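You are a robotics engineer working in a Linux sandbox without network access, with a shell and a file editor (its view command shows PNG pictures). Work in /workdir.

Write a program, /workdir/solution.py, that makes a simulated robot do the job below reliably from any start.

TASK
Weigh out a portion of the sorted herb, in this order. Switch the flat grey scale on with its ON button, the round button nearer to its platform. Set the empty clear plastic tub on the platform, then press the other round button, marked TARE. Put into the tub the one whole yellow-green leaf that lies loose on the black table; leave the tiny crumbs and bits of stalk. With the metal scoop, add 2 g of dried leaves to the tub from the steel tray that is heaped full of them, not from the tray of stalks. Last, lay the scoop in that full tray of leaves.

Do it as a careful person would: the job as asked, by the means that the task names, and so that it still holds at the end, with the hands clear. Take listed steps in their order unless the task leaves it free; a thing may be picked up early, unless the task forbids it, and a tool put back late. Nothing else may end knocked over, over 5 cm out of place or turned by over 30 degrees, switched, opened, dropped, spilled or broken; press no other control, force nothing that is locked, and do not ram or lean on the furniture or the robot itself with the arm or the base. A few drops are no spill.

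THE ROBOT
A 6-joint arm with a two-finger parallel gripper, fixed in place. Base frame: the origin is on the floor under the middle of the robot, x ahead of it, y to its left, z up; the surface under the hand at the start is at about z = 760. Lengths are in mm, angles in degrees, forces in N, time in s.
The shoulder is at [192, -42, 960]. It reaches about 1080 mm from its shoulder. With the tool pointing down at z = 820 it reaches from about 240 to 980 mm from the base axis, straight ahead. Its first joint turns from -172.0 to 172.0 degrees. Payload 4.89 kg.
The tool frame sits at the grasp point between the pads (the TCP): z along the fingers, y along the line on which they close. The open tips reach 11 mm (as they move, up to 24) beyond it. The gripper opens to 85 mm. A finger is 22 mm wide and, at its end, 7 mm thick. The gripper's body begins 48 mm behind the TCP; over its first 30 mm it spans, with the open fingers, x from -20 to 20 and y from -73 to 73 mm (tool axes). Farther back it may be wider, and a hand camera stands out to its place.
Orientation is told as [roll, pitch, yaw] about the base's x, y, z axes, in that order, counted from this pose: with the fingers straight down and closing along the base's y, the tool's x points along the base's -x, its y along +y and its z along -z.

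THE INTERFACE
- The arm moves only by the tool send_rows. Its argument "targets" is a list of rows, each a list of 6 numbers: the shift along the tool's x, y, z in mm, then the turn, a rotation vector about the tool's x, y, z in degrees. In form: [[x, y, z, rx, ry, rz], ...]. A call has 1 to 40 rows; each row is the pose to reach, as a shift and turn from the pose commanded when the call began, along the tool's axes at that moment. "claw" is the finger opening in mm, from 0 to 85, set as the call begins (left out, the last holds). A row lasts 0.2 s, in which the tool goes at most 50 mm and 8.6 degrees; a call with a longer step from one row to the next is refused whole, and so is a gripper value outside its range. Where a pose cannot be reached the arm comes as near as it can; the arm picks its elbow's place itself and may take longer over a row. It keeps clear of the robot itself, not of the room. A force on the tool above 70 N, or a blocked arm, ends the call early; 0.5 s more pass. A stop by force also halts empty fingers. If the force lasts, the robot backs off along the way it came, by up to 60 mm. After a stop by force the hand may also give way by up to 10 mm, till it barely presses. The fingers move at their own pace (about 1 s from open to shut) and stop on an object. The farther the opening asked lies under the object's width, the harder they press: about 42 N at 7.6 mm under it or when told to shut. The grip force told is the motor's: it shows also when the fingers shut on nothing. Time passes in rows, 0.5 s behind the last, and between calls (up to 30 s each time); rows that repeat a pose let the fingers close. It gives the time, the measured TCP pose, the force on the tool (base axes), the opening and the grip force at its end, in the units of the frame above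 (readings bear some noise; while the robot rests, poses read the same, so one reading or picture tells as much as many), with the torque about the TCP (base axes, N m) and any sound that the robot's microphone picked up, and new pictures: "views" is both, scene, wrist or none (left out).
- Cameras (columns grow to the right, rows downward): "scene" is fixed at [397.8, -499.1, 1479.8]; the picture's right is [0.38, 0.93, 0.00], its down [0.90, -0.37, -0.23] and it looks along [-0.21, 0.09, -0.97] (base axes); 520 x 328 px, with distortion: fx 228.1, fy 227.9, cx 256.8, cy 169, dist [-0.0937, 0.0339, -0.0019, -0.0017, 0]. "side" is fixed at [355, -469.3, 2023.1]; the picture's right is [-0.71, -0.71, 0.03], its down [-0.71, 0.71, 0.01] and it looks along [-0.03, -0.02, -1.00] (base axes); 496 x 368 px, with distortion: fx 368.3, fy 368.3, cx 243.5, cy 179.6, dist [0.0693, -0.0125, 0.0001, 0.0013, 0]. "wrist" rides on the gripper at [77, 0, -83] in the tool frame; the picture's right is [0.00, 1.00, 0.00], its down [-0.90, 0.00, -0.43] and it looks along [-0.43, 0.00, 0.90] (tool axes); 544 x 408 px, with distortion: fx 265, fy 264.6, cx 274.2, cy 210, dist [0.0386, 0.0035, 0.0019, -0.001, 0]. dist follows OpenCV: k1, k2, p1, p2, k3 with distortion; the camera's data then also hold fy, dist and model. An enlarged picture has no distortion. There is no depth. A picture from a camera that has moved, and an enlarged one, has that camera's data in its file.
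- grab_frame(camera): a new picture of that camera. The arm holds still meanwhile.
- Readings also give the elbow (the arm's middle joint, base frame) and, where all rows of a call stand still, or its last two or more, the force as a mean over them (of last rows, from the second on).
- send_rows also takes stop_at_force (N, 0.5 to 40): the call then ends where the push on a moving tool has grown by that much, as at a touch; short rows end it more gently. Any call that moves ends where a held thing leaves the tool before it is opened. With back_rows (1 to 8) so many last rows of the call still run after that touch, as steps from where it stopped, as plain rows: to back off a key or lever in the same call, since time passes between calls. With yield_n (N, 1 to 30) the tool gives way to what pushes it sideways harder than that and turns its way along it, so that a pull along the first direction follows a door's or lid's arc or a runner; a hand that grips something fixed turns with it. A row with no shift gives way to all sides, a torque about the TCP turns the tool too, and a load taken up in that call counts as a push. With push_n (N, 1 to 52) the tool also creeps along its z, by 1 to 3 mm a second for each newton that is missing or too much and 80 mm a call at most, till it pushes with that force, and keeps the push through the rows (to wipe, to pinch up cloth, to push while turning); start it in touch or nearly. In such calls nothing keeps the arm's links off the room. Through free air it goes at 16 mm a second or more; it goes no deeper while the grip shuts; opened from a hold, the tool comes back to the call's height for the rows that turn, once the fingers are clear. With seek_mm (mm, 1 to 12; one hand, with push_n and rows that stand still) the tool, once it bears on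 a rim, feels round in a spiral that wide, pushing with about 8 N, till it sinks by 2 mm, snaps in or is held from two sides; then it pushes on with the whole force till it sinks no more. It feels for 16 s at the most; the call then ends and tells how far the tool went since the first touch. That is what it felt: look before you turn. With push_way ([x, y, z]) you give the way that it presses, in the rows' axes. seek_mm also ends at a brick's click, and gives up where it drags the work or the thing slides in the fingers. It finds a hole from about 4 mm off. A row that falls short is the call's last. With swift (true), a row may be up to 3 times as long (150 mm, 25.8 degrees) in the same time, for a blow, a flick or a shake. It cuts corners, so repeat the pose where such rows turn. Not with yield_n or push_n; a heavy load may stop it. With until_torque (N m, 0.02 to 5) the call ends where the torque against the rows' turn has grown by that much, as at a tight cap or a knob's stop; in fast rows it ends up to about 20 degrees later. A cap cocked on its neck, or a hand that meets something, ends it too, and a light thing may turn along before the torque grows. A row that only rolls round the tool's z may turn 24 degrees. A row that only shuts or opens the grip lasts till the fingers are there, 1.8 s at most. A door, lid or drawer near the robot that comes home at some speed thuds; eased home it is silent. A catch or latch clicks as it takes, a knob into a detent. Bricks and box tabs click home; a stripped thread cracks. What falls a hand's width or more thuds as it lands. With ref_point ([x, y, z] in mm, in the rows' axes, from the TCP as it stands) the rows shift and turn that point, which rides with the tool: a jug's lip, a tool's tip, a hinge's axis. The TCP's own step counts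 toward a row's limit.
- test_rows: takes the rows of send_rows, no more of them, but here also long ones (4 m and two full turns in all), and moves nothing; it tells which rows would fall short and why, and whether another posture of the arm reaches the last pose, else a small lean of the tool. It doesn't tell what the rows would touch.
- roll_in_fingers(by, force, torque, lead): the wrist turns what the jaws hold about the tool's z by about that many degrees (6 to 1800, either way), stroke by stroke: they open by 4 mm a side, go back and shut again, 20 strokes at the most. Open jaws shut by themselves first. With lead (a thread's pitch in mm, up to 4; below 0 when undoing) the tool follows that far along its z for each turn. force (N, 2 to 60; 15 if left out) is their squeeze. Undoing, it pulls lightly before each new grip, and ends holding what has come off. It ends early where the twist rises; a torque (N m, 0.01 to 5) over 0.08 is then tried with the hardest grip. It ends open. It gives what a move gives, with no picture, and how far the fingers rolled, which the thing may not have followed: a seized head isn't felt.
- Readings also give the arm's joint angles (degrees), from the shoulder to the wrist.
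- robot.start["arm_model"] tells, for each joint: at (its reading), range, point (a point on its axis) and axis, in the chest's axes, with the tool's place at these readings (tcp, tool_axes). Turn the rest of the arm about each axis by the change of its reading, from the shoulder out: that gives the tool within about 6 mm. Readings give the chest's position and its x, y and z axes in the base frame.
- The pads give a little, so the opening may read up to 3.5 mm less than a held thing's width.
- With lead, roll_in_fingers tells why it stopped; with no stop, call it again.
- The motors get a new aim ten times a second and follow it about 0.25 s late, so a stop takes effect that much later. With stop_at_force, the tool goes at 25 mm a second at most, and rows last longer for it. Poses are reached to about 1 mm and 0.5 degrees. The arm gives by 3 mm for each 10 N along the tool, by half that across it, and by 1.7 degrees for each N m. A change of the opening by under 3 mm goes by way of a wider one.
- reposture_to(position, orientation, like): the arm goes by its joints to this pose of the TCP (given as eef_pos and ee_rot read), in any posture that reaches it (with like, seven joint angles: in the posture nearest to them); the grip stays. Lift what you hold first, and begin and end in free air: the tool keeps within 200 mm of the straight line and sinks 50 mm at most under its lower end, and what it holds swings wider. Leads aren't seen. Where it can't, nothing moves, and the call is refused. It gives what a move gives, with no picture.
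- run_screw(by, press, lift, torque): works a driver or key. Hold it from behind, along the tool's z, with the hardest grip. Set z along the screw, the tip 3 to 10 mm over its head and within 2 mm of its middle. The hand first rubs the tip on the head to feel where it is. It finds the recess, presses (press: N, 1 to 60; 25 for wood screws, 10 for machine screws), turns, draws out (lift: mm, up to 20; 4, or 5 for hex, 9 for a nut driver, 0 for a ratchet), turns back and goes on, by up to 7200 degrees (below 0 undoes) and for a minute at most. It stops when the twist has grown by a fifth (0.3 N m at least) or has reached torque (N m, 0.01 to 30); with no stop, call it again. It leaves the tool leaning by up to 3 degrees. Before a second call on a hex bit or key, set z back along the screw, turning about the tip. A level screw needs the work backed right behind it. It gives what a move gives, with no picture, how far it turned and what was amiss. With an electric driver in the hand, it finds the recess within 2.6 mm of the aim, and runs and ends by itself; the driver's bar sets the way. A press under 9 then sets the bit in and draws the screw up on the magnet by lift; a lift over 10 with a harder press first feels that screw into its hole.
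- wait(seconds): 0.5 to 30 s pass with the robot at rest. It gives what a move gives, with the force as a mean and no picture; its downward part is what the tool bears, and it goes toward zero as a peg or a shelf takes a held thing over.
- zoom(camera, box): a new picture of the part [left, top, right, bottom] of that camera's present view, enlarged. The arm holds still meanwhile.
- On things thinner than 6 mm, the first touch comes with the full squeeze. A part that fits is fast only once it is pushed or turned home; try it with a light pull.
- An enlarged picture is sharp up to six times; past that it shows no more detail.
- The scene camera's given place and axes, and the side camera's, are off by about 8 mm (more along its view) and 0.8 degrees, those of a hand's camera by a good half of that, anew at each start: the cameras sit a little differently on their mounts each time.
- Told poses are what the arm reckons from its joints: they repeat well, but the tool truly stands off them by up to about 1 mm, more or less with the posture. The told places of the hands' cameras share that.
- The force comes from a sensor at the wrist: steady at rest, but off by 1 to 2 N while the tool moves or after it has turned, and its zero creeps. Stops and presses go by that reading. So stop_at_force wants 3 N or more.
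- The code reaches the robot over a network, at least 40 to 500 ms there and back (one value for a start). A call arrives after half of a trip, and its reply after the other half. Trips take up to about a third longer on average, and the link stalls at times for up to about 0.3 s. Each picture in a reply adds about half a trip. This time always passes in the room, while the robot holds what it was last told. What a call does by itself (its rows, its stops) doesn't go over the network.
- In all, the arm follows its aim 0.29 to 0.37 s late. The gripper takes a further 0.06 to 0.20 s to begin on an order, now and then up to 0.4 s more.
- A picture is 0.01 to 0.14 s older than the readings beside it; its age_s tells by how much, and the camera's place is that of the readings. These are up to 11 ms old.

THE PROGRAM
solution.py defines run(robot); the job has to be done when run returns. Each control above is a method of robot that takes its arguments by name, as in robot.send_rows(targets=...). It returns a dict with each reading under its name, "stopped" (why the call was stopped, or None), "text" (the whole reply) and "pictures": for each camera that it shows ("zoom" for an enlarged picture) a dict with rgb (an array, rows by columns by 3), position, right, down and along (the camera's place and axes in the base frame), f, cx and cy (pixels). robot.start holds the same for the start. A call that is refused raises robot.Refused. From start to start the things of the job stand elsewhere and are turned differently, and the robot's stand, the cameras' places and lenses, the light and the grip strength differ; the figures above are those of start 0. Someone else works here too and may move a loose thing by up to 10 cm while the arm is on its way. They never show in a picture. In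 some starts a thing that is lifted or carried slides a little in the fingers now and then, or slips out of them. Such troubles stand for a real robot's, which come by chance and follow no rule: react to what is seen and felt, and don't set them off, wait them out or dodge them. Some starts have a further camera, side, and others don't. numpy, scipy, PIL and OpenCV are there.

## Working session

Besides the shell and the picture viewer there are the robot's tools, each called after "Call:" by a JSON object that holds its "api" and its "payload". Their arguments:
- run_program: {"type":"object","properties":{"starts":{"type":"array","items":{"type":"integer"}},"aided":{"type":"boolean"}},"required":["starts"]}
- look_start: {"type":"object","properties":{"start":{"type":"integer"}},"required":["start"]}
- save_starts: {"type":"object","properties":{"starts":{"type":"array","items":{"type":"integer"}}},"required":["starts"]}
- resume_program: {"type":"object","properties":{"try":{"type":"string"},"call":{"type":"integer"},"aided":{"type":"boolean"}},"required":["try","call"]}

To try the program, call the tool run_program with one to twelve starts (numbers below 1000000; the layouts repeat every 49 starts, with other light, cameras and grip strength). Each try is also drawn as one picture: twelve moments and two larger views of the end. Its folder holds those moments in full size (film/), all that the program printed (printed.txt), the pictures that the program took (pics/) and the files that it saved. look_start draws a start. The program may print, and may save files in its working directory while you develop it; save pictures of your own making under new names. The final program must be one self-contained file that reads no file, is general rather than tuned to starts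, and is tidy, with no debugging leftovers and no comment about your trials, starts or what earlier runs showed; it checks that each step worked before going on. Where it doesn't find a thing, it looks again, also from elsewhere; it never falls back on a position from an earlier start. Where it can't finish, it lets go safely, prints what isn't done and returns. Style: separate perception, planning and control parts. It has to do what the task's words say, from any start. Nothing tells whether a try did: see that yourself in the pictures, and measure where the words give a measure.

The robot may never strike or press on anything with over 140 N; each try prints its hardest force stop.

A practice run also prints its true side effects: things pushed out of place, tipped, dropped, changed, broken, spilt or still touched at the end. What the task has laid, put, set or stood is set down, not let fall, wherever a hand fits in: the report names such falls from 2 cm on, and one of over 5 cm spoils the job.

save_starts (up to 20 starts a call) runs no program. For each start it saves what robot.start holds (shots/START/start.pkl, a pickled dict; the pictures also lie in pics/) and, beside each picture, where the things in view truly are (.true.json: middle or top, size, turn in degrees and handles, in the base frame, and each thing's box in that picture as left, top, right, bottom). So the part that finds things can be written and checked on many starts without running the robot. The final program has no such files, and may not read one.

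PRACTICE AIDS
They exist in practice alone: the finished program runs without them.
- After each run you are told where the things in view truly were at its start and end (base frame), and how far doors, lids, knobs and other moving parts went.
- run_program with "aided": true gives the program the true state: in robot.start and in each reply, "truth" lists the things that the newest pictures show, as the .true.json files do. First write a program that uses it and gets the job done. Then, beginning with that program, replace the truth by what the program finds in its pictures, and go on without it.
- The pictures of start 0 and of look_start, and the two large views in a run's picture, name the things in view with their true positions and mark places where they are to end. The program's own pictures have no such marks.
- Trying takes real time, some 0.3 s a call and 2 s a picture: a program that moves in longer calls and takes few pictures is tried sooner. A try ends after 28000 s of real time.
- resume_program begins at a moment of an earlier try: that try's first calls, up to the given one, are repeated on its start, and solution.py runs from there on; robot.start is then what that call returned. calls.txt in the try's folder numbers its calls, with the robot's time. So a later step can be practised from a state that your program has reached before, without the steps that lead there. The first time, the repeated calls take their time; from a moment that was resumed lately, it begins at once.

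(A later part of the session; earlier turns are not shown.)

```bash
cd /workdir && cat src/d_planning.py
```

```text
# ======================================================================================================
# Planning
# ======================================================================================================

def twist_between(begin, end):
    """The turn about the vertical from one pose to another, the short way round."""
    quaternion = Rotation.from_matrix(end.axes @ begin.axes.T).as_quat()
    return wrap(2 * np.degrees(np.arctan2(quaternion[2], quaternion[3])))


def glide(begin, end, speed=45.0, spin=8.0, pivot=(0, 0, 0), long_way=False, ease=False):
    """Poses after `begin` up to `end`, `speed` mm and `spin` degrees apart; the tool's `pivot` goes straight."""
    twist = twist_between(begin, end)
    swing = Rotation.from_matrix(turn("z", -twist) @ end.axes @ begin.axes.T).as_rotvec()
    if long_way:
        twist -= np.copysign(360.0, twist)
    first, last = begin.at(pivot), end.at(pivot)
    angle = np.hypot(twist, np.degrees(np.linalg.norm(swing)))
    way = np.linalg.norm(last - first) + np.radians(angle) * np.linalg.norm(pivot)
    count = max(1, int(np.ceil(max(way / speed, angle / spin) * (np.pi / 2 if ease else 1))))
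    parts = np.arange(1, count + 1) / count
    poses = []
    for part in (1 - np.cos(np.pi * parts)) / 2 if ease else parts:
        axes = turn("z", twist * part) @ Rotation.from_rotvec(swing * part).as_matrix() @ begin.axes
        poses.append(Pose(first + (last - first) * part - axes @ pivot, axes))
    return poses


def sketch(begin, end, long_way=False):
    """A way in few poses, enough to test it."""
    return glide(begin, end, speed=250, spin=35, long_way=long_way)


def viewpoints(point, heading, distance):
    """Tool poses from which the hand's camera sees a point above the fingers, the most wanted first."""
    sight = turn("y", -12.5) @ UP
    for swerve in (0, 30, -30, 60, -60):
        for lean in (12.5, 0, -12, -25):
            axes = tool_axes(heading + swerve, lean)
            yield Pose(point - axes @ (sight * distance + LENS_IN_TOOL), axes)


@dataclass
class Block:
    """The room that a thing takes up above the table, in its own frame; with a wall it is open inside."""
    place: Place
    x: tuple
    y: tuple
    height: float
    rounding: float = 10.0
    wall: float = np.inf
    taper: float = 0.0

    def beside(self, points):
        """How far points lie outside the footprint."""
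        local = Place(self.place.x, self.place.y, yaw=self.place.yaw).local(points)
        beyond = np.abs(local[..., :2] - [np.mean(self.x), np.mean(self.y)])
        beyond -= np.array([np.ptp(self.x), np.ptp(self.y)]) / 2 - self.rounding
        return np.linalg.norm(np.maximum(beyond, 0), axis=-1) + np.minimum(beyond.max(axis=-1), 0) - self.rounding

    def gaps(self, points):
        above = points[..., 2] - TABLE_Z - self.height
        beside = self.beside(points) - self.taper * np.minimum(above, 0)
        return np.maximum.reduce([beside, -beside - self.wall, above])


def clearance(points, blocks):
    return min((float(block.gaps(points).min()) for block in blocks), default=np.inf)


def scale_block(scale):
    return Block(scale, (-148, 85), (-83, 83), PLATFORM_HEIGHT)


def tub_block(tub):
    return Block(tub, (-74, 74), (-94, 94), tub.z - TABLE_Z + TUB_HEIGHT, 24, wall=7, taper=0.3)


def tray_block(tray):
    return Block(tray, (-160, 160), (-113, 113), 45, 30, wall=17)


def scoop_blocks(scoop):
    return [Block(scoop, (0, 102), (-30, 30), 35), Block(scoop, (-67, 0), (-11, 11), 33)]


def hand_points(opening):
    """Points on the outside of the gripper and its camera, in the tool frame."""
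    half = opening / 2
    depths, thick = (-200, -100, -71, -27, 2, 24), (50, 45, 20, 17, 11, 11)
    wide = (50, 50, 71, half + 33, half + 15, half + 7)
    rings = [box_corners(np.interp(z, depths, thick) * np.linspace(-1, 1, 3),
                         np.interp(z, depths, wide) * np.linspace(-1, 1, 9), (z,)) for z in range(24, -201, -8)]
    return np.vstack(rings + [box_corners((50, 75, 100), (-30, 0, 30), (-68, -105))])


class Jaws(NamedTuple):
    """Openings of the fingers: to get round a thing, to squeeze it, and between which it is held well."""
    wide: float
    asked: float
    least: float
    most: float


ON_TUB_WALL = Jaws(38, 0, 2, 14)
ACROSS_LEAF, ALONG_LEAF = Jaws(43, 20, 24.7, 28), Jaws(62, 40, 42.2, 46)
ON_HANDLE, ON_BOWL = Jaws(34, 0, 12, 24), Jaws(78, 0, 50, 66)


def above_table(pose, jaws, gap):
    """The pose, raised where need be so that the closed fingers keep a gap to the table."""
    half = jaws.least / 2 + 7
    tips = pose.at(box_corners((-11, 11), (-half, half), (finger_reach(jaws.least),)))
    return pose.shifted(UP * max(TABLE_Z + gap - tips[:, 2].min(), 0))


@dataclass
class Grasp:
    """How to take a thing, and where to carry it. One that is not final only readies it for another."""
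    pose: Pose
    jaws: Jaws
    back: np.ndarray
    onward: list
    cost: float = 0.0
    final: bool = True

    def backed(self, distance):
        return self.pose.shifted(self.back * distance)

    @property
    def overhead(self):
        return Pose(self.pose.position + UP * 150, tool_axes(heading_of(self.pose.axes[:, 0])))

    @property
    def path(self):
        """The whole way, with a turn to either side that keeps it off the ends of the wrist's range."""
        turned = [Pose(self.pose.position, turn("z", angle) @ self.pose.axes) for angle in (-7, 7)]
        return [self.overhead, self.backed(110)] + turned + self.onward

    def following(self, old, new):
        """The same grasp on a thing that has been seen a little off its old place."""
        change = Place(*new.origin, new.yaw).pose @ Place(*old.origin, old.yaw).pose.inverse
        return replace(self, pose=change @ self.pose, back=change.axes @ self.back)


def cheapest_first(grasps):
    return sorted(grasps, key=lambda grasp: grasp.cost)


def tub_grasps(tub, scale):
    """Pinches of a wall of the tub, each with the way to the platform; walls toward the robot come first."""
    grasps = []
    for wall in (0, 90, 180, 270):
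        grip = toward(wall) * (TUB_HALF[wall // 90 % 2] - 3.3) + UP * TUB_HEIGHT
        for side in (-1, 1):
            hold = Pose(grip, tool_axes(wall + 90 * side, 0, 13 * side))
            pose = tub.pose @ hold
            for yaw in (scale.yaw, scale.yaw + 180):
                goal = Place(scale.x, scale.y, TABLE_Z + PLATFORM_HEIGHT, yaw).pose @ hold
                above = goal.shifted(UP * 22)
                lifted = Pose(np.r_[pose.position[:2], max(above.position[2], pose.position[2] + 25)], pose.axes)
                cost = (scale.local(pose.position)[0] + 0.3 * scale.local(goal.position)[0]
                        + 0.4 * abs(wrap(yaw - tub.yaw)) + 20 * (wall % 180 > 0) + 5 * side)
                onward = [lifted] + sketch(lifted, above) + [goal]
                grasps.append(Grasp(pose, ON_TUB_WALL, -pose.axes[:, 2], onward, cost))
    return cheapest_first(grasps)


def free_spot(scale):
    """Open table beside the scale, where the scoop can be turned round or laid down."""
    return Place(*scale.at([-50, 280, 0])[:2], TABLE_Z + SCOOP_DEPTH, scale.yaw + 90)


def leaf_pinches():
    """Each pinch is (jaws, skew, lean, offset, cost). A slanting one turns the leaf and grips it or drives it on."""
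    for lean, offset in product((0, 8, -8, 15, -15), (0, 4, -4, 8, -8)):
        cost = 0.25 * lean ** 2 + 3 * abs(offset)
        for skew in (0, 12, -12):
            yield ACROSS_LEAF, skew, lean, offset, cost + abs(skew)
        for skew in (0, 8, -8):
            yield ALONG_LEAF, 90 + skew, lean, offset, cost + 45 + 2 * abs(skew)
        for skew in (25, -25, 40, -40, 55, -55, 70, -70):
            span = np.hypot(LEAF_WIDTH * np.cos(np.radians(skew)), LEAF_LENGTH * np.sin(np.radians(skew)))
            yield ACROSS_LEAF._replace(wide=span + 16, most=46), skew, lean, offset, cost + 60 + abs(skew)


def leaf_grasps(leaf, tub, blocks, failed):
    """Pinches of the leaf, each with the way into the tub. Those like a `failed` pose come later, and so do
    those that would squeeze the leaf toward the tub."""
    outward = toward(heading_of(leaf.origin - tub.origin)) * (tub_block(tub).beside(leaf.origin) < 50)
    over_rim = tub.z - TABLE_Z + TUB_HEIGHT + 7
    grasps = []
    for (jaws, skew, lean, offset, cost), about in product(leaf_pinches(), (0, 180)):
        heading = leaf.yaw + about + skew
        axes, spot = tool_axes(heading, lean), leaf.origin + toward(heading) * offset
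        pose = above_table(Pose(spot - axes @ [-0.35 * lean, 0, 22], axes), jaws, 3)
        room = clearance(pose.at(hand_points(jaws.wide)), blocks)
        if room <= 1:
            continue
        across = (tub.at([0, -22, 0]) - spot) * [1, 1, 0]
        onward = [pose.shifted(25 * outward + UP * 12), pose.shifted(25 * outward + UP * over_rim),
                  pose.shifted(across + UP * over_rim), pose.shifted(across + UP * (over_rim - 43))]
        cost += (12 * max(0, 5 - room) + 4 * max(0, (spot - leaf.origin) @ outward)
                 + 0.05 * abs(wrap(heading - tub.yaw - 150))
                 + 50 * sum(abs(wrap(twist_between(pose, other), 180)) < 14 for other in failed))
        grasps.append(Grasp(pose, jaws, -axes[:, 2], onward, cost))
    return cheapest_first(grasps)[:40]


WORKING_LEAN = 42.0


def handle_grip(scoop, lean, skew, tilt, raised):
    """The tool's pose on the scoop's handle, just behind the back plate."""
    behind = 5 + 23.5 * abs(np.sin(np.radians(lean))) + 11 * np.cos(np.radians(lean))
    frame = turn("ZYX", [scoop.yaw + skew, scoop.pitch, tilt])
    spot = scoop.at([-behind, 0, SCOOP_NECK[2]]) + (6 + raised) * frame[:, 2]
    return above_table(Pose(spot, frame @ tool_axes(0, lean)), ON_HANDLE, 2)


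def bowl_grip(scoop, along, about):
    """The tool's pose straight over the two rims of the scoop's bowl."""
    frame = turn("ZYX", [scoop.yaw, scoop.pitch, wrap(scoop.roll, 180)])
    return above_table(Pose(scoop.at([along, 0, 0]) + 7 * frame[:, 2], frame @ tool_axes(about)), ON_BOWL, 4)


def working_grip(scoop, skew=0.0):
    """The tool's pose square on the rims at the back of the bowl, leaning along the handle, which lies under it."""
    frame = turn("ZYX", [scoop.yaw + skew, scoop.pitch, np.clip(wrap(scoop.roll), -15, 15)])
    return above_table(Pose(scoop.at([11, 0, -3]), frame @ tool_axes(0, WORKING_LEAN)), ON_BOWL, 1.5)


def scoop_grips(scoop):
    """Each grip is (pose, jaws, cost). Only the working grip, which costs least, can dig."""
    upturned = abs(wrap(scoop.roll)) > 90
    if abs(wrap(scoop.roll)) < 23 and -22 < scoop.pitch < 10:
        for skew in (0, 5, -5):
            yield working_grip(scoop, skew), ON_BOWL, 4 * abs(skew)
    for skew, raised in product((0, 6, -6, 12, -12), (0, 6, 12)):
        for lean, tilt, cost in ((0, 0, 200), (0, 20, 250), (0, -20, 250), (-20, 0, 300)):
            yield handle_grip(scoop, lean, skew, tilt, raised), ON_HANDLE, cost + 3 * abs(skew) + 12 * raised
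    if abs(wrap(scoop.roll, 180)) < 45:
        for (along, cost), about in product(((24, 0), (40, 20), (10, 30)), (0, 180)):
            yield bowl_grip(scoop, along, about), ON_BOWL, (330 if upturned else 150) + cost + about / 4


def scoop_grasps(scoop, scale, blocks):
    """Grips on the scoop, each with the way to open table: the one to work with, else one to move it first."""
    def stays_over_bench(pose):
        wrist = pose.at([0, 0, -300])
        from_scale = np.linalg.norm(scale.local(wrist)[:2])
        return from_scale < max(460, scoop.distance(scale) + 60) and np.hypot(*wrist[:2]) > 300

    solids = [replace(block, wall=np.inf) for block in blocks]
    grasps = []
    for pose, jaws, cost in scoop_grips(scoop):
        room = clearance(pose.at(hand_points(jaws.wide)), blocks)
        if room <= 0:
            continue
        flat = replace(scoop, pitch=0, roll=0)
        parked = free_spot(scale).pose @ flat.pose.inverse @ pose
        held = np.vstack([(pose.inverse @ scoop.pose).at(SCOOP_POINTS), hand_points(jaws.most)])
        for long_way in (False, True):
            for lift in (25, 50, 85):
                lifted = pose.shifted(UP * lift)
                above = parked.shifted(UP * (lift + max(pose.position[2] - parked.position[2], 0)))
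                way = glide(lifted, above, 30, 12, long_way=long_way)
                if lift == 85 or min(clearance(step.at(held), solids) for step in [lifted] + way) > 12:
                    break
            if all(stays_over_bench(step) for step in [lifted] + way):
                grasps.append(Grasp(pose, jaws, UP, [lifted] + sketch(lifted, above, long_way),
                                    cost + 30 * max(0, 7 - room) + 10 * long_way, final=cost < 100))
    return cheapest_first(grasps)


def rolling_over(scale):
    """From an upright grip on the handle: the hand rolls so far that an upturned scoop tips onto its bowl."""
    spot = scale.at([-130, 260, 0])
    rolled = tool_axes(scale.yaw + 90, 0, 75)
    return [Pose(spot + UP * 110, tool_axes(scale.yaw + 90)), Pose(spot + UP * 110, rolled),
            Pose(spot + UP * 56, rolled)]


def points_ahead(hold):
    """Whether the scoop points away from the hand's camera side and is right side up, as in the working grip."""
    return angle_between(hold.axes, turn("y", -WORKING_LEAN) @ turn("x", 180)) < 70


def sits_well(hold):
    """Whether the scoop is near enough to the working grip. One that has rolled far would soon spring out."""
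    roll, pitch, yaw = Rotation.from_matrix(hold.axes).as_euler("xyz", degrees=True)
    gripped_at = hold.inverse.position
    return abs(wrap(roll - 180)) < 20 and 18 < -pitch < 56 and abs(yaw) < 12 and gripped_at[0] > 0 and gripped_at[2] < 12


class Scooping:
    """Ways for the tool that holds the scoop, told by where the scoop's lip is and how far it points down."""

    DIG_PITCH = 34.0
    DIG_HEADING, EMPTY_HEADING = 70.0, 165.0
    POUR_HEADINGS = (115.0, 130.0, 100.0)
    LEAN_RANGE = (-72.0, 50.0)

    def __init__(self, hold):
        self.lip = hold.at(SCOOP_LIP)
        self.lean = float(np.degrees(np.arctan2(hold.axes[2, 0], hold.axes[0, 0])))

    def pose(self, frame, lip, pitch, heading):
        axes = tool_axes(frame.yaw + heading, np.clip(self.lean - pitch, *self.LEAN_RANGE))
        return Pose(frame.at(lip) - axes @ self.lip, axes)

    def through(self, begin, frame, *legs):
        """Each leg is (lip, pitch, heading, mm a row)."""
        poses = [begin]
        for lip, pitch, heading, speed in legs:
            poses += glide(poses[-1], self.pose(frame, lip, pitch, heading), speed, min(7.0, 1.5 + speed / 4),
                           self.lip, ease=speed > 30)
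        return poses[1:]

    def over_tray(self, begin, tray, side=0):
        """To the place above the heap; from low down, first straight up to above the tray's rim."""
        lip = tray.local(begin.at(self.lip))
        rising = [(np.r_[lip[:2], 75], -5, heading_of(begin.axes[:, 0]) - tray.yaw, 20)] * bool(lip[2] < 60)
        return self.through(begin, tray, *rising, ([-50 + 15 * side, 30, 105], -5, self.DIG_HEADING, 25))

    def dig(self, begin, tray, spot, height):
        """Slices along the blade down to `height` at a spot of the heap, and comes up with the bowl level.

        Leaves that are pressed under the lip, or pushed far by it, stay hooked on it.
        """
        def leg(along, level, pitch, speed):
            return np.r_[spot, level] + toward(self.DIG_HEADING) * along, pitch, self.DIG_HEADING, speed

        entry = -4 - (46 - height) / np.tan(np.radians(self.DIG_PITCH))
        return self.through(begin, tray, leg(entry, 80, 22, 30), leg(entry, 46, self.DIG_PITCH, 20),
                            leg(-4, height, self.DIG_PITCH, 6), leg(0, height, self.DIG_PITCH - 3, 7),
                            leg(8, 55, 0, 6), ([-50, 35, 100], -15, self.DIG_HEADING, 20))

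    def empty(self, begin, tray):
        """Tips the bowl out over the heap, with the hand swung toward the robot and away from the tall jar."""
        return self.through(begin, tray, ([-50, -25, 70], self.lean - 5, 80, 22),
                            ([-50, -25, 62], self.lean + 25, self.EMPTY_HEADING, 22),
                            ([-40, -25, 62], 120, self.EMPTY_HEADING, 22))

    def come_up(self, begin, tray):
        return self.through(begin, tray, ([-50, -25, 62], self.lean + 25, self.EMPTY_HEADING, 22),
                            ([-50, -25, 70], self.lean - 5, 80, 22))

    def hover(self, begin, scale, speed):
        """Level over the tub, where the camera sees the display beside the scoop."""
        return self.through(begin, scale, ([0, 15, 115], -3, 88, speed))

    def tip_out(self, begin, scale, heading):
        """Tips the bowl past upright, with its lip just over the middle of the tub."""
        return self.through(begin, scale, ([0, 12, 88], 35, heading, 22), ([0, 7, 72], 65, heading, 22),
                            ([0, 0, 72], 112, heading, 22))

    def tip_back(self, begin, scale, heading):
        """Half way back up and to the tub's near end, where the camera looks down past the lip."""
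        return self.through(begin, scale, ([0, 0, 88], 60, heading, 25),
                            (UP * 88 - toward(heading) * 50, 40, heading, 20))

    def park(self, begin, scale):
        """Up clear of things, then over to the free spot and down to just above the table."""
        here, spot = scale.local(begin.at(self.lip)), np.array([-50, 380, 42])
        height = here[2] if np.linalg.norm(here[:2] - spot[:2]) < 60 else max(here[2], 110)
        rising = glide(begin, begin.shifted(UP * (height - here[2])), 20)
        return rising + self.through(rising[-1], scale, (np.r_[spot[:2], height], 0, 90, 25), (spot, 0, 90, 15))

    def lay(self, begin, tray):
        """Level over the heap, with the handle and the fingers inside the tray's rim."""
        return self.through(begin, tray, ([55, 42, 105], 0, 30, 35), ([55, 42, 48], 0, 30, 20))


def shaking(pose, size):
    """To and fro along the level line in which the scoop points."""
    offset = toward(heading_of(pose.axes[:, 1]) + 90) * size
    return [pose.shifted(offset * sign) for sign in (1, -1, 1, -1, 1, -1, 0)]


def thickest_spot(points, avoid):
    """Where points lie closest together, at least a hand's pinch away from a spot if that can be."""
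    points = points[::7]
    if not len(points):
        raise StepFailed("no leaves were seen in the tub")
    apart = np.linalg.norm(points[:, None] - points, axis=2)
    clear = np.linalg.norm(points - avoid, axis=1).clip(max=42)
    return points[np.argmax((apart < 13).sum(axis=1) + 10 * clear)]


def pinch_in_tub(tub, spot):
    """The tool's pose just over the tub's floor for a pinch at a spot; the fingers close along the tub."""
    x, y = np.clip(tub.local(spot)[:2], (-42, -32), (42, 32))
    return Pose(tub.at([x, y, 36]), tool_axes(tub.yaw + 180))


class Portion:
    """Tells how much may still be added, from the areas that leaves cover on the scoop and in the tub.

    The display rounds to whole grams and shows anything under two as zero, so it hides how near the goal is.
    """

    GRAMS = 2
    WHOLE_LEAF_MASS, WHOLE_LEAF_AREA = 0.15, 640.0
    LEAST_LOAD_PER_GRAM, LEAST_COVER_PER_GRAM = 1050.0, 1500.0
    SMALL_LOAD = 500.0

    def __init__(self):
        self.most_in_tub = self.WHOLE_LEAF_MASS

    def add(self, load):
        self.most_in_tub += load / self.LEAST_LOAD_PER_GRAM

    def note(self, shown, covered):
        """Takes in what the display shows and, unless that belies it, the covered area of the tub's floor."""
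        seen = self.WHOLE_LEAF_MASS + (covered - self.WHOLE_LEAF_AREA) / self.LEAST_COVER_PER_GRAM
        most = min(self.most_in_tub, seen) if seen > max(shown - 0.7, 0) else self.most_in_tub
        self.most_in_tub = float(np.clip(most, shown - 0.5, max(shown, 1) + 0.5))

    @property
    def largest_load(self):
        return (self.GRAMS + 0.4 - self.most_in_tub) * self.LEAST_LOAD_PER_GRAM

    @property
    def has_room(self):
        return self.largest_load > self.SMALL_LOAD


def dig_height(load):
    """The height of the lip with which a dig takes up somewhat less than a load."""
    return float(np.interp(load, (0, 500, 950, 1500), (30, 25, 19, 13)))
```

```bash
cd /workdir && cat src/e_control.py && sed -n 1,290p src/f_job.py
```

```text
# ======================================================================================================
# Control
# ======================================================================================================

class StepFailed(Exception):
    """A step of the job could not be brought to its end."""


class Mishap(Exception):
    """A try at a step went wrong; the step may be tried again."""


class FellShort(Mishap):
    """The arm could not reach a pose."""


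class Arm:
    """Moves the tool between poses in the base frame and keeps track of the commanded pose."""

    MAX_ROWS = 40

    def __init__(self, robot):
        self.robot = robot
        self.reply = robot.start
        self.pose = pose_of(robot.start)
        self.holding = False

    @property
    def width(self):
        return self.reply["width"]

    def _rows(self, poses):
        relative = [self.pose.inverse @ pose for pose in poses]
        return np.array([np.r_[step.position, Rotation.from_matrix(step.axes).as_rotvec(degrees=True)]
                         for step in relative])

    def can_follow(self, poses):
        """The test takes a row's turn as it is written, so turns are counted on past half a circle."""
        rows, last = self._rows(poses), np.zeros(3)
        for row in rows:
            axis = row[3:] / max(np.linalg.norm(row[3:]), 1e-9)
            row[3:] += 360 * axis * np.round((last - row[3:]) @ axis / 360)
            last = row[3:]
        try:
            return "would fall short" not in self.robot.test_rows(targets=rows.tolist())["text"]
        except self.robot.Refused:
            return False

    def way_round(self, goal, *onward):
        """Whether the arm must turn the long way round to a pose and go on from there; None if it cannot."""
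        for long_way in (False, True) if abs(twist_between(self.pose, goal)) > 10 else (False,):
            if self.can_follow(sketch(self.pose, goal, long_way) + list(onward)):
                return long_way
        return None

    def follow(self, poses, views=None, **options):
        """Runs through the poses. Returns False if a touch that was asked for ends the way early."""
        for first in range(0, len(poses), self.MAX_ROWS):
            batch = poses[first:first + self.MAX_ROWS]
            if views and first + self.MAX_ROWS >= len(poses):
                options["views"] = views
            begin, self.reply = self.pose, self.robot.send_rows(targets=self._rows(batch).tolist(), **options)
            self.pose = pose_of(self.reply)
            why = self.reply["stopped"]
            if why and "left the tool" in why:
                self.lose_hold()
            if why and "stop_at_force" in options:
                if "row's line" in why:
                    self.pose = self._nearest_on([begin] + batch)
                return False
            if why:
                raise Mishap(why)
            if "out of reach" in self.reply["text"]:
                raise FellShort("a pose was out of reach")
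            astray = (np.linalg.norm(self.pose.position - batch[-1].position) > 2
                      or angle_between(self.pose.axes, batch[-1].axes) > 1)
            if not astray or np.linalg.norm(self.reply["wrist_force"]) > 4:
                self.pose = batch[-1]
        return True

    def lose_hold(self):
        self.holding = False
        raise Mishap("what the fingers held slipped out of them")

    def _nearest_on(self, path):
        nearest = []
        for begin, end in zip(path, path[1:]):
            step = end.position - begin.position
            part = np.clip((self.pose.position - begin.position) @ step / max(step @ step, 1e-9), 0, 1)
            nearest.append(Pose(begin.position + step * part, end.axes))
        return min(nearest, key=lambda pose: np.linalg.norm(pose.position - self.pose.position))

    def move(self, *goals, speed=45.0, spin=8.0, **options):
        poses = [self.pose]
        for goal in goals:
            poses += glide(poses[-1], goal, speed, spin)
        return self.follow(poses[1:], **options)

    def travel(self, goal, *onward, **options):
        """Goes through free air to a pose from which `onward` can follow; returns False if there is no way."""
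        begin, long_way = self.pose, self.way_round(goal, *onward)
        try:
            return long_way is not None and self.follow(glide(begin, goal, long_way=long_way), **options)
        except FellShort:
            self.follow(glide(self.pose, begin, long_way=long_way and self.way_round(begin)))
            return False

    def shift(self, offset, **options):
        return self.move(self.pose.shifted(offset), **options)

    def rise_to(self, height, **options):
        if self.pose.position[2] < height:
            self.shift(UP * (height - self.pose.position[2]), **options)

    def touch(self, offset, force, speed=2.0):
        """Moves slowly by at most `offset`; returns whether the tool met something."""
        return not self.shift(offset, speed=speed, stop_at_force=force)

    def grip(self, opening):
        self.follow([self.pose] * 2, claw=opening)
        return self.width

    def pause(self, seconds):
        self.reply = self.robot.wait(seconds=seconds)


class Eye:
    """The camera on the hand."""

    def __init__(self, arm):
        self.arm = arm
        self.mount = np.zeros(6)

    def _view(self, picture):
        return View(picture, pose_of(self.arm.reply), self.arm.width, self.mount)

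    def view(self):
        """The picture that came with the last move, or else a new one."""
        picture = self.arm.reply["pictures"].get("wrist")
        return self._view(picture) if picture else self.fresh_view()

    def fresh_view(self):
        return self._view(self.arm.robot.grab_frame(camera="wrist")["pictures"]["wrist"])

    def enlarged(self, view, point, half):
        """A new, enlarged picture of what lies within `half` mm of a point in the present view."""
        middle, extent = view.project(point), np.array([4 / 3, 1]) * half / view.mm_per_pixel(point)
        box = np.r_[np.clip(middle - extent, 0, view.size - 40), np.clip(middle + extent, 40, view.size)]
        return self._view(self.arm.robot.zoom(camera="wrist", box=[int(edge) for edge in box])["pictures"]["zoom"])

    def look_at(self, point, heading, distance, **options):
        """Brings the camera over a point and returns the view; None if the arm gets nowhere near."""
        self.arm.rise_to(TABLE_Z + 130)
        for pose in viewpoints(point, heading, distance):
            if self.arm.travel(pose, views="wrist", **options):
                return self.view()
        return None


# ======================================================================================================
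# The job
# ======================================================================================================

TRIES = 8
MOST_LOADS = 16
BENCH = ([-90, -250, 0], [-90, 90, 0], [-90, 380, 0], [-90, -450, 0], [60, 200, 0])
DIG_SPOTS = ([-55, 45], [-5, 45], [-95, 45], [-30, 30], [-75, 30], [20, 35])


class Bench:
    """What is known of the things on the table, and the looks that keep it up to date."""

    def __init__(self, eye):
        self.eye = eye
        self.scale = self.tub = self.leaf = self.scoop = self.grey = None
        self.trays = []
        self.scoop_astray = False

    @property
    def tray(self):
        return self.trays[0]

    def blocks(self):
        tub = [tub_block(self.tub)] if self.tub else []
        return [scale_block(self.scale)] + [tray_block(tray) for tray in self.trays] + tub

    def taken(self, point):
        return any(block.beside(point) < 0 for block in self.blocks())

    def survey(self, start):
        self.eye.arm.rise_to(TABLE_Z + 360)
        if not any(self.study_scale(guess) for guess in self.scale_guesses(start)):
            raise StepFailed("the scale was not found")
        self.seek_trays()

    def scale_guesses(self, start):
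        """Places at which the scale may be: from the fixed cameras, then from looking round with the hand."""
        views = [View(picture) for name, picture in start["pictures"].items() if name != "wrist"]
        ahead = heading_of(self.eye.arm.pose.position)
        guesses = [find_scale(view, view.on_table(), 750) for view in views + [self.eye.view()]]
        yield from best_first(guess for guess in guesses if guess)
        for swerve in (0, -30, 30, -60, 55):
            view = self.eye.look_at(toward(ahead + swerve) * 520 + UP * TABLE_Z, ahead + swerve + 180, 480)
            guess = view and find_scale(view, view.on_table(), 500)
            if guess:
                yield guess

    def study_scale(self, scale):
        """Looks at the scale from three sides, which also shows how the hand's camera sits on its mount."""
        views = []
        for heading, distance in ((180, 450), (270, 320), (180, 320), (90, 320), (90, 230)):
            view = self.eye.look_at(scale.at([-31, 0, 0]), scale.yaw + heading, distance)
            found = view and find_scale(view, scale, 130)
            if found:
                views, scale = views + [view] if found.distance(scale) < 30 else [view], found
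            elif not views:
                return False
        mount, scale = calibrate(views, scale)
        if len(views) < 3 or scale.score < 0.5:
            return False
        self.eye.mount, self.scale, self.grey = mount, scale, platform_colour(views, scale)
        return True

    def seek_trays(self):
        for spot, heading in (([170, 200, 0], 180), ([170, 300, 0], 150), ([170, 0, 0], 180), ([0, 0, 0], 180)):
            view = self.eye.look_at(self.scale.at(spot), self.scale.yaw + heading, 470)
            trays = find_trays(view, self.grey) if view else []
            if trays and trays[0].score > 0.7:
                self.trays = [tray.turned_like(self.scale) for tray in trays]
                return
        raise StepFailed("the tray of leaves was not found")

    def sweep(self):
        for heading in (180, 130, 230):
            for spot in BENCH:
                view = self.eye.look_at(self.scale.at(spot), self.scale.yaw + heading, 480, claw=85)
                if view:
                    yield view

    def seek(self, name, find, last):
        """Finds a thing from close above: where it was last seen, else anywhere on the bench."""
        def confirmed(place):
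            for heading in (180, 130):
                view = self.eye.look_at(np.r_[place.origin[:2], TABLE_Z], self.scale.yaw + heading, 320, claw=85)
                found = view and find(view, place, 170)
                if found:
                    return found
            return None

        place = last and confirmed(last)
        if place:
            return place
        for view in self.sweep():
            place = find(view, view.on_table(), 350)
            place = place and confirmed(place)
            if place:
                return place
        raise StepFailed(f"the {name} was not found")

    def find_leaf(self, view, near, reach):
        leaf = find_leaf(view, near, reach, self.grey)
        return None if leaf is None or self.taken(leaf.origin) else leaf

    def find_scoop(self, view, near, reach):
        return find_scoop(view, near, reach, self.taken)

    def study_scoop(self, near):
        """Looks from three sides for the scoop near a place, however it lies there."""
        for half, reach in ((190, 170), (125, 70)):
            spot, views = np.r_[near.at([20, 0, 0])[:2], TABLE_Z + 30], []
            for heading, side in ((180, 180), (120, 60), (120, 300)):
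                view = self.eye.look_at(spot + toward(self.scale.yaw + side) * 45, self.scale.yaw + heading, 330,
                                        claw=85)
                if view:
                    views.append(self.eye.enlarged(view, spot, half).dim_plants(self.grey))
            near = find_fallen_scoop(views, near, reach) if views else None
            if near is None:
                return None
        return accepted([near], 0.48)

    def seek_scoop(self, last):
        """Finds the scoop; one that has fallen or been tipped over need not lie flat on the table."""
        if not self.scoop_astray:
            with suppress(StepFailed):
                self.scoop = self.seek("scoop", self.find_scoop, last)
                return self.scoop
        spots = ([0, 0, 0], [100, 200, 0], [220, 290, 0], [-80, 280, 0], [0, -190, 0], [230, 40, 0], [-200, 80, 0])
        places = sorted((Place(*self.scale.at(spot)) for spot in spots), key=(last or self.scale).distance)
        for near in [last] * bool(last) + places:
            scoop = self.study_scoop(near)
            if scoop:
                self.scoop, self.scoop_astray = scoop, not lies_flat(scoop) or self.taken(scoop.origin)
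                return scoop
        raise StepFailed("the scoop was not found")

    def follow_scoop(self, view, near, reach):
        seen = None if self.scoop_astray else self.find_scoop(view, near, reach)
        return seen or accepted([refine([view.dim_plants(self.grey)], SCOOP, near, (5, 3, 2, 1.5))], 0.45)

    def check_scale(self, view):
        if not display_in_place(view, self.scale):
            self.scale = self.seek("scale", find_scale, self.scale)
            raise Mishap("the scale was not where it had been")

    def tub_is_on_platform(self):
        offset = self.scale.local(self.tub.origin)
        return (np.abs(offset[:2]).max() < 10 and abs(offset[2] - PLATFORM_HEIGHT) < 6
                and abs(wrap(self.tub.yaw - self.scale.yaw, 180)) < 7)

    def herb_in_tub(self):
        view = self.eye.look_at(self.tub.origin, self.scale.yaw + 90, 280, claw=85)
        if view is None:
            raise StepFailed("the tub is out of reach")
        return herb_in_tub(self.eye.enlarged(view, self.tub.origin, 110), self.tub, self.grey)

    def reading_in(self, view):
        return read_display(self.eye.enlarged(view, self.scale.at(DISPLAY_MIDDLE), 62), self.scale)

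    def reading(self, view=None):
        """What the display shows, in the given view if that can be, else from right above it."""
        for heading in (None, 90, 140, 200):
            if heading:
                view = self.eye.look_at(self.scale.at(DISPLAY_MIDDLE), self.scale.yaw + heading, 300)
                if view and not display_in_place(view, self.scale):
                    self.scale = find_scale(view, self.scale, 130) or self.scale
            shown = self.reading_in(view) if view else None
            if shown is not None:
                return shown
        raise StepFailed("the display could not be read")


class Job:
    """The steps of the job. Each ends only when it has been seen to hold."""

    def __init__(self, robot):
        self.start = robot.start
        self.arm = Arm(robot)
        self.eye = Eye(self.arm)
        self.bench = Bench(self.eye)
        self.portion = Portion()
        self.hold = self.leaf_in_tub = None
        self.digs = 0

    @property
    def steps(self):
        return (("finding the scale and the trays", self.survey),
                ("switching the scale on", self.switch_on),
                ("setting the tub on the platform", self.place_tub),
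                ("taring", self.tare),
                ("putting the whole leaf into the tub", self.add_leaf),
                ("adding 2 g of dried leaves", self.add_herb),
                ("laying the scoop in the tray", self.lay_scoop),
                ("checking the portion at the end", self.check_portion))

    # ---- handling --------------------------------------------------------------------------------------

    def attempt(self, action, tries=TRIES):
        """Repeats an action until it reports that it has been done."""
        reason = "it did not hold"
        for _ in range(tries):
            try:
                if action():
                    return
            except Mishap as mishap:
                reason = str(mishap)
                self.let_go()
        raise StepFailed(reason)

    def let_go(self):
        """Sets down what the hand may hold and takes the hand up and clear."""
        with suppress(Mishap):
            if self.arm.holding and self.hold and points_ahead(self.hold):
                self.arm.follow(self.scooping.park(self.arm.pose, self.bench.scale))
        with suppress(Mishap):
            if self.arm.holding:
                self.arm.touch(UP * (TABLE_Z - self.arm.pose.position[2]), 3, speed=4)
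        self.release(max(self.arm.width + 14, 30))
        self.arm.rise_to(TABLE_Z + 150, speed=20)

    def take_hold(self, jaws, name):
        if not jaws.least < self.arm.grip(jaws.asked) < jaws.most:
            raise Mishap(f"the fingers did not get a good hold of the {name}")
        self.arm.holding = True

    def release(self, opening):
        if self.hold:
            self.bench.scoop = Place.of(self.arm.pose @ self.hold)
            self.bench.scoop_astray |= not self.arm.holding
        self.arm.holding, self.hold = False, None
        self.arm.grip(min(opening, 85))

    def close_in(self, name, find, place, plan, seek):
        """Brings the open fingers round a thing, watching it all the way. Returns the grasp and its place."""
        unseen = 0
        for _ in range(2 * TRIES):
            self.arm.rise_to(TABLE_Z + 120, speed=25)
            grasp = next((grasp for grasp in plan(place) if self.arm.travel(*grasp.path, claw=grasp.jaws.wide)), None)
            if grasp is None:
                raise StepFailed(f"there is no way to grip the {name}")
            for distance, leeway, swerve in ((110, 8, 8), (45, 4, 8), (0, 4, 20)):
                guard = {} if distance > 100 else dict(speed=10, stop_at_force=5)
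                arrived = self.arm.move(grasp.backed(distance), views="wrist", **guard)
                seen = find(self.eye.view(), place, 130)
                if seen is None and unseen >= 2 and arrived:
                    continue
                if not (seen and arrived and seen.distance(place) < leeway and abs(wrap(seen.yaw - place.yaw)) < swerve):
                    break
                grasp, place = grasp.following(place, seen), seen
            else:
                return grasp, place
            self.arm.move(grasp.backed(110), speed=20)
            seen = seek(seen or place)
            unseen, place = (unseen + 1 if seen.distance(place) < 4 else 0), seen
        raise Mishap(f"the fingers did not get round the {name}")

    def approach(self, name, find, place, plan):
        return self.close_in(name, find, place, plan, lambda last: self.bench.seek(name, find, last))

    def press(self, button):
        """Presses a button of the scale with shut fingers; returns the view from above it afterwards."""
        def over(height):
            return Pose(self.bench.scale.at(button) + UP * (24 + height), tool_axes(self.bench.scale.yaw + 90))

        self.arm.rise_to(TABLE_Z + 120)
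        if not self.arm.travel(over(100), claw=0, views="wrist"):
            raise StepFailed("the button is out of reach")
        self.bench.check_scale(self.eye.view())
        self.arm.move(over(12), speed=25, views="wrist")
        self.bench.check_scale(self.eye.view())
        self.arm.touch(-UP * 19, 6)
        self.arm.move(over(100), speed=25, views="wrist")
        return self.eye.view()

    # ---- the scale, the tub and the leaf ---------------------------------------------------------------

    def survey(self):
        self.bench.survey(self.start)

    def switch_on(self):
        def once():
            if self.bench.reading() != BLANK:
                return True
            view = self.press(ON_BUTTON)
            self.arm.pause(1.0)
            return self.bench.reading(view) != BLANK

        self.attempt(once)
```

```bash
cd /workdir && sed -n 290,560p src/f_job.py && cat src/g_run.py && cat dev/aid2.py dev/r3.py && cat tools/t_hand2.py
```

```text
        self.attempt(once)

    def place_tub(self):
        bench = self.bench

        def once():
            bench.tub = bench.seek("tub", find_tub, bench.tub)
            if bench.tub_is_on_platform():
                bench.tub = bench.tub.turned_like(bench.scale)
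                return True
            grasp, bench.tub = self.approach("tub", find_tub, bench.tub, lambda tub: tub_grasps(tub, bench.scale))
            self.take_hold(grasp.jaws, "tub")
            self.arm.move(grasp.onward[0], speed=15)
            self.arm.move(*grasp.onward[1:-1], speed=25, spin=6)
            bench.tub = Place(bench.scale.x, bench.scale.y, yaw=bench.scale.yaw)
            self.arm.touch(-UP * 28, 3)
            self.release(30)
            self.arm.shift(-self.arm.pose.axes[:, 2] * 70, speed=15)
            return False

        self.attempt(once)

    def tare(self):
        def once():
            view = self.press(TARE_BUTTON)
            for _ in range(3):
                self.arm.pause(1.0)
                if self.bench.reading(view) == 0:
                    return True
                view = self.eye.view()
            return False

        if self.bench.reading() in (BLANK, 0):
            raise StepFailed("the scale does not show the tub's weight")
        self.attempt(once)

    def add_leaf(self):
        bench, failed = self.bench, []

        def plan(leaf):
            return leaf_grasps(leaf, bench.tub, bench.blocks() + scoop_blocks(bench.scoop), failed)

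        def once():
            if failed:
                self.place_tub()
                covered = bench.herb_in_tub()
                if len(covered) > 300:
                    self.leaf_in_tub = bench.tub.local(covered.mean(axis=0))
                    return True
            bench.leaf = bench.seek("leaf", bench.find_leaf, bench.leaf)
            grasp, bench.leaf = self.approach("leaf", bench.find_leaf, bench.leaf, plan)
            failed.append(grasp.pose)
            self.arm.touch(-UP * 12, 4)
            self.arm.shift(UP * (2 if grasp.jaws == ALONG_LEAF else 3))
            swung_round = grasp.jaws == ALONG_LEAF and self.arm.grip(ALONG_LEAF.asked) < ALONG_LEAF.least
            self.take_hold(ACROSS_LEAF._replace(most=46) if swung_round else grasp.jaws, "leaf")
            self.arm.move(*grasp.onward[:2], speed=15)
            self.arm.move(*grasp.onward[2:], speed=20)
            self.arm.touch(-UP * 10, 3)
            self.release(self.arm.width + 10)
            self.arm.shift(grasp.back * 70, speed=20)
            return False

        bench.scoop = bench.seek("scoop", bench.find_scoop, bench.scoop)
        self.attempt(once, 2 * TRIES)

    # ---- the scoop -------------------------------------------------------------------------------------

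    @property
    def scooping(self):
        return Scooping(self.hold)

    def take_scoop(self):
        """Takes the scoop in the working grip and leaves it over the free spot."""
        bench = self.bench

        def plan(scoop):
            return scoop_grasps(scoop, bench.scale, bench.blocks())

        def once():
            grasp, scoop = self.close_in("scoop", bench.follow_scoop, bench.seek_scoop(bench.scoop), plan,
                                         bench.seek_scoop)
            self.hold = self.arm.pose.inverse @ scoop.pose
            self.take_hold(grasp.jaws, "scoop")
            self.arm.move(grasp.onward[0], speed=12)
            if tray_block(bench.tray).beside(scoop.at(SCOOP_LIP)) < -20:
                self.shake(12)
            self.arm.move(*grasp.onward[1:], speed=25, spin=7, views="wrist")
            if grasp.final and self.watch_scoop():
                return True
            if grasp.jaws == ON_HANDLE and abs(wrap(scoop.roll)) > 110:
                self.turn_scoop_over()
            self.let_go()
            return False

        if self.hold is None:
            self.attempt(once)

    def turn_scoop_over(self):
        upright, rolled, low = rolling_over(self.bench.scale)
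        self.arm.move(upright, rolled, low, speed=20, spin=6)
        self.release(40)
        self.arm.shift(toward(self.bench.scale.yaw) * 40, speed=8)
        self.arm.move(rolled.shifted(toward(self.bench.scale.yaw) * 40), upright.shifted(UP * 30), speed=20)

    def watch_scoop(self):
        """Follows how the scoop sits in the fingers. Returns whether it still sits well."""
        if self.arm.width < ON_BOWL.least - 10:
            self.arm.lose_hold()
        seen = scoop_in_hand(self.eye.view(), self.hold)
        self.hold = seen or self.hold
        return bool(seen) and sits_well(seen)

    def view_past_scoop(self):
        view = self.eye.view()
        view.hide((view.tool @ self.hold).at(SCOOP_POINTS))
        return view

    def measure_load(self):
        """The area of the leaves on the scoop, and whether the scoop still sits well."""
        views = []
        for side in (-1, 1):
            self.arm.follow(self.scooping.over_tray(self.arm.pose, self.bench.tray, side), views="wrist")
            views.append(self.eye.view())
        well = self.watch_scoop()
        return load_area(views, self.hold, self.bench.grey), well

    def shake(self, size):
        self.arm.follow(shaking(self.arm.pose, size), swift=True)

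    def reach_tray(self):
        """Brings the held scoop over the tray of leaves and returns that tray."""
        self.arm.follow(self.scooping.over_tray(self.arm.pose, self.bench.tray), views="wrist")
        self.watch_scoop()
        if has_moved(self.view_past_scoop(), TRAY, self.bench.tray):
            self.let_go()
            self.bench.seek_trays()
            raise Mishap("the tray was not where it had been")
        return self.bench.tray

    def load_scoop(self, most):
        """Digs up leaves that cover at most `most` and returns what they cover; None if no dig gave that."""
        tray = self.reach_tray()
        aim = most
        for _ in range(TRIES):
            spot = DIG_SPOTS[self.digs % len(DIG_SPOTS)]
            self.digs += 1
            self.arm.follow(self.scooping.dig(self.arm.pose, tray, spot, dig_height(aim)))
            self.shake(15)
            load, well = self.measure_load()
            if well and most / 4 < load <= most:
                return load
            if load > most or not well:
                self.arm.follow(self.scooping.empty(self.arm.pose, tray))
                self.shake(10)
                self.arm.follow(self.scooping.come_up(self.arm.pose, tray))
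            if not well:
                raise Mishap("the scoop has slid in the fingers")
            aim = 0.7 * min(aim, most) if load > most else aim + 250
        return None

    def hover(self, speed):
        """Holds the scoop over the tub and sees that all is in place. Returns whether the scoop sits well."""
        self.arm.follow(self.scooping.hover(self.arm.pose, self.bench.scale, speed), views="wrist")
        well = self.watch_scoop()
        if refine([self.view_past_scoop()], TUB, self.bench.tub, (4, 3, 2, 1.5), x=3, y=3, yaw=2).score < 0.42:
            raise Mishap("the tub was not where it had been")
        return well

    def pouring_way(self):
        """The first heading at which the arm can tip the scoop and shake it, and the way there."""
        for heading in Scooping.POUR_HEADINGS:
            way = self.scooping.tip_out(self.arm.pose, self.bench.scale, heading)
            if self.arm.can_follow(way[::-3][::-1] + shaking(way[-1], 16)[:2]):
                return heading, way
        raise StepFailed("the arm cannot tip the scoop over the tub")

    def pour(self, load):
        """Carries the load to the tub and tips it in. Returns what the display then shows, if it can be read,
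        and the area that leaves cover in the tub."""
        self.hover(35)
        heading, way = self.pouring_way()
        self.portion.add(load)
        self.arm.follow(way)
        self.shake(10)
        self.arm.follow(self.scooping.tip_back(self.arm.pose, self.bench.scale, heading), views="wrist")
        covered = len(herb_in_tub(self.view_past_scoop(), self.bench.tub, self.bench.grey))
        well = self.hover(25)
        shown = self.bench.reading_in(self.eye.view())
        if not well:
            self.let_go()
        return shown, covered

    def weigh(self):
        """Takes the same two readings with a free hand, once the tub stands alone on the platform."""
        bench = self.bench
        if bench.scoop_astray:
            scoop = bench.seek_scoop(bench.scoop)
            if scale_block(bench.scale).beside(scoop.at(SCOOP_POINTS)).min() < 20:
                self.take_scoop()
        self.let_go()
        self.place_tub()
        return bench.reading(), len(bench.herb_in_tub())

    def take_back(self):
        """Pinches a few dried leaves out of the tub, away from the whole leaf, and returns them to the tray."""
        bench = self.bench
        spot = thickest_spot(bench.herb_in_tub(), bench.tub.at(self.leaf_in_tub))
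        pinch = pinch_in_tub(bench.tub, spot)
        above = pinch.shifted(UP * 55)
        over_tray = Pose(bench.tray.at([-70, 0, 115]), pinch.axes)
        if not self.arm.travel(above, pinch, above, over_tray, claw=32):
            raise StepFailed("the leaves in the tub are out of reach")
        self.arm.move(pinch, speed=15, stop_at_force=3)
        self.arm.touch(-UP * 16, 3)
        self.arm.shift(UP * 4)
        self.arm.grip(0)
        self.arm.move(above, speed=15)
        self.arm.move(over_tray, over_tray.shifted(-UP * 50), speed=25)
        self.release(30)
        self.arm.rise_to(TABLE_Z + 150, speed=20)

    def add_herb(self):
        def once():
            shown, covered = 0 if self.digs == 0 and not self.bench.scoop_astray else None, np.inf
            for _ in range(MOST_LOADS):
                if shown is None or shown == BLANK or shown > Portion.GRAMS:
                    shown, covered = self.weigh()
                if shown == BLANK:
                    raise StepFailed("the scale has gone off")
                self.portion.note(shown, covered)
                if shown > Portion.GRAMS:
                    self.take_back()
                    continue
                if shown == Portion.GRAMS and not self.portion.has_room:
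                    return True
                self.take_scoop()
                load = self.load_scoop(self.portion.largest_load)
                if load is None and shown == Portion.GRAMS:
                    return True
                if load is None:
                    raise Mishap("the scoop took up no fitting load")
                shown, covered = self.pour(load)
            return False

        self.attempt(once, 2 * TRIES)

    def lay_scoop(self):
        bench = self.bench

        def once():
            self.take_scoop()
            tray = self.reach_tray()
            self.arm.follow(self.scooping.lay(self.arm.pose, tray))
            self.arm.touch(-UP * 32, 4, speed=4)
            self.release(self.arm.width + 14)
            bench.scoop_astray = True
            self.arm.shift(UP * 110, speed=15)
            return tray_block(bench.tray).beside(bench.seek_scoop(bench.scoop).at(SCOOP_POINTS)).max() < 0

        self.attempt(once)

    def check_portion(self):
        self.bench.tub = self.bench.seek("tub", find_tub, self.bench.tub)
        shown = self.bench.reading()
        if not self.bench.tub_is_on_platform() or shown != Portion.GRAMS:
            raise StepFailed(f"the display shows {shown} g" if shown != Portion.GRAMS else "the tub has shifted")


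def run(robot):
    job = Job(robot)
    for number, (_, step) in enumerate(job.steps):
        try:
            step()
        except (StepFailed, Mishap, robot.Refused) as trouble:
            print(f"Stopped: {trouble}. Not done: {'; '.join(name for name, _ in job.steps[number:])}.")
            try:
                job.let_go()
            except (Mishap, robot.Refused) as further:
                print(f"The hand could not be taken clear: {further}.")
            return
    print("Done: the leaf and 2 g of dried leaves are in the tub, and the scoop lies in the tray.")


import pickle, time
LOG=open('log.txt','w')
def log(*a):
    LOG.write(' '.join(str(np.round(x,2).tolist()) if isinstance(x,(np.ndarray,float)) else str(x) for x in a)+'\n'); LOG.flush()
def _short(x):
    if isinstance(x,Place): return f'P({x.x:.0f},{x.y:.0f},{x.z-760:.0f} y{x.yaw:.0f} p{x.pitch:.0f} r{x.roll:.0f} s{x.score:.2f})'
    if isinstance(x,Pose): return f'Pose{x.position.round(1).tolist()}{Rotation.from_matrix(x.axes).as_euler("xyz",degrees=True).round(1).tolist()}'
    if isinstance(x,(list,tuple)): return '['+','.join(_short(y) for y in x[:4])+']'
    if isinstance(x,Grasp): return f'Grasp({_short(x.pose)} c{x.cost:.0f} f{x.final})'
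    if isinstance(x,np.ndarray): return str(x.round(1).tolist())[:80]
    if isinstance(x,float): return f'{x:.2f}'
    return str(x)[:60] if not isinstance(x,View) else 'view'
class Spy:
    now=0; n=0; npic=0
    def __init__(s,robot): s.r=robot; s.start=robot.start; s.Refused=robot.Refused
    def __getattr__(s,k):
        def f(**kw):
            Spy.n+=1
            try: r=getattr(s.r,k)(**kw)
            except s.Refused as e: log('   refused',k,str(e)[:150]); raise
            Spy.now=r.get('time_s',Spy.now); Spy.npic+=bool(r.get('pictures'))
            if k=='send_rows' and 'out of reach' in r['text']: log('   REACH',r['text'][max(0,r['text'].index('out of reach')-60):][:200].replace('\n',' '),r['joint angles'])
            if k=='test_rows' and 'would fall' in r['text']: log('     no:',r['text'][r['text'].index('would fall'):][:110].replace('\n',' '))
            if r.get('stopped'): log('   stop:',r['stopped'][:90],r['eef_pos'],r['wrist_force'])
            if 'heard' in r.get('text',''): log('   ',[l for l in r['text'].splitlines() if l.startswith('heard')])
            return r
        return f
def _traced(name,f,enter=False):
    def g(*a,**k):
        if enter: log(f'{Spy.now:.0f}s #{Spy.n} > {name}',*[x for x in a if isinstance(x,str)])
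        try: r=f(*a,**k)
        except Exception as e: log(f'{Spy.now:.0f}s #{Spy.n} {name} raised',repr(e)); raise
        if not enter or r is not None: log(f'{Spy.now:.0f}s #{Spy.n} p{Spy.npic}   {name} =',_short(r))
        return r
    return g
for _n in ('calibrate','find_tub','find_fallen_scoop','find_leaf','find_trays','read_display','scoop_in_hand','has_moved','load_area'):
    globals()[_n]=_traced(_n,globals()[_n])
for _c,_ns in ((Job,'survey switch_on place_tub tare add_leaf add_herb lay_scoop check_portion let_go close_in press load_scoop pour weigh take_back turn_scoop_over'),(Bench,'seek seek_trays study_scoop check_scale follow_scoop')):
    for _n in _ns.split():
        if hasattr(_c,_n): setattr(_c,_n,_traced(_n,getattr(_c,_n),_n not in ('check_scale','follow_scoop')))
Arm.grip=_traced('grip',Arm.grip)
_mi=Mishap.__init__
def _m(s,*a): _mi(s,*a); log('MISHAP',*a)
Mishap.__init__=_m
REC=[]
_vinit=View.__init__
def _vi(s,picture,tool=None,opening=85.0,mount=np.zeros(6)):
    _vinit(s,picture,tool,opening,mount); s.args=({k:v for k,v in picture.items() if k!='rgb'},tool and tuple(tool),opening,mount)
View.__init__=_vi
def keep(tag,v,**k):
    k={n:(('Place',vars(x)) if isinstance(x,Place) else ('Pose',tuple(x)) if isinstance(x,Pose) else x) for n,x in k.items()}
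    REC.append(dict(tag=tag,png=cv2.imencode('.png',v.rgb[...,::-1])[1].tobytes(),args=v.args,**k))
    pickle.dump(REC,open('rec.pkl','wb'))
_run=run; JOB=[]; SUM=[]
_ji=Job.__init__
def _j(s,r): _ji(s,r); JOB.append(s)
Job.__init__=_j
_la=load_area
def load_area(vs,h,g):
    a=_la(vs,h,g); n=len(REC)
    for i,v in enumerate(vs): keep(f'load{n}_{i}',v,hold=h,grey=g,load=a,tray=JOB[0].bench.tray)
    SUM.append(round(a)); return a
_ri=Bench.reading_in
def _r(s,v):
    g=_ri(s,v)
    if JOB[0].hold:
        keep(f'hover{len(REC)}',v,hold=JOB[0].hold,tub=s.tub,scale=s.scale,shown=g); SUM.append(f'={g}')
    return g
Bench.reading_in=_r
_hi=herb_in_tub
def herb_in_tub(v,t,g):
    p=_hi(v,t,g)
    if JOB[0].hold: keep(f'tub{len(REC)}',v,tub=t,grey=g); SUM.append(f'[{len(p)-638}]')
    log('covered',len(p)-638); return p
_ff=find_fallen_scoop
def find_fallen_scoop(vs,near,reach):
    p=_ff(vs,near,reach); n=len(REC)
    for i,v in enumerate(vs): keep(f'fallen{n}_{i}',v,near=near,found=p,grey=JOB[0].bench.grey)
    return p
def run(robot):
    _run(Spy(robot)); b=JOB[0].bench
    try: SUM.append(f'area {len(b.herb_in_tub())-638:.0f}')
    except Exception: pass
    print(*SUM)
import sys
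exec(open('/workdir/tools/rec.py').read())
def judge(view,pose,O):
    x,y,_=O.points.T; side=(x>1)&(x<70); h=x<-1
    parts=[x>=70,np.abs(x)<=1,side&(y>0),side&(y<0)]+([h] if h.any() else [])
    s=np.array([agreement([view],O.part(p).placed(pose)) for p in parts]); return np.exp(np.log(s+.15).mean())-.15
def est(view,hold,O,starts,slack):
    def slid(n): return Pose(hold.axes@n[:3],cv2.Rodrigues(hold.axes@np.radians(n[3:]))[0])@hold
    out=[]
    for a,d,p in starts:
        n=fit([view],lambda n:O.placed(view.tool@slid(n)),[a,0,-d,0,p,0],np.array(slack),(4,2.5,1.5,1))
        out.append((judge(view,view.tool@slid(n),O),slid(n)))
    return max(out,key=lambda e:e[0])
def tx(s,h):
    e=Rotation.from_matrix(h.axes).as_euler('xyz',degrees=True); g=h.inverse.position
    return '%3.0f/%2.0f x%3.0f z%2.0f (%2.0f)'%(wrap(e[0]-180),-e[1],g[0],g[2],100*s)
H0=Pose(np.array([11.,0,-3]),tool_axes(0,42)).inverse
O=BOWL
for run in sys.argv[1:]:
    R=recs(run); print(run)
    for k,r in list(R.items()):
        if (k.startswith('load') and k.endswith('_1')) or k.startswith('hover'):
            v=r['v']; 
            a=est(v,H0,O,[(a,d,0) for a in range(-3,28,5) for d in (0,5)],[4,1.5,2,6,0.3,2])
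            b=est(v,H0,O,[(a,d,p) for a in range(-3,28,5) for d in (0,6) for p in (-10,-20)],[4,1.5,2,6,3,2])
            c=est(v,H0,SCOOP,[(a,d,0) for a in range(-3,28,5) for d in (0,5)],[4,1.5,2,6,0.3,2])
            d=est(v,H0,SCOOP,[(a,d,p) for a in range(-3,28,5) for d in (0,6) for p in (-10,-20)],[4,1.5,2,6,3,2])
            print(' ',k[0],tx(*a),'|',tx(*b),'||',tx(*c),'|',tx(*d))
```

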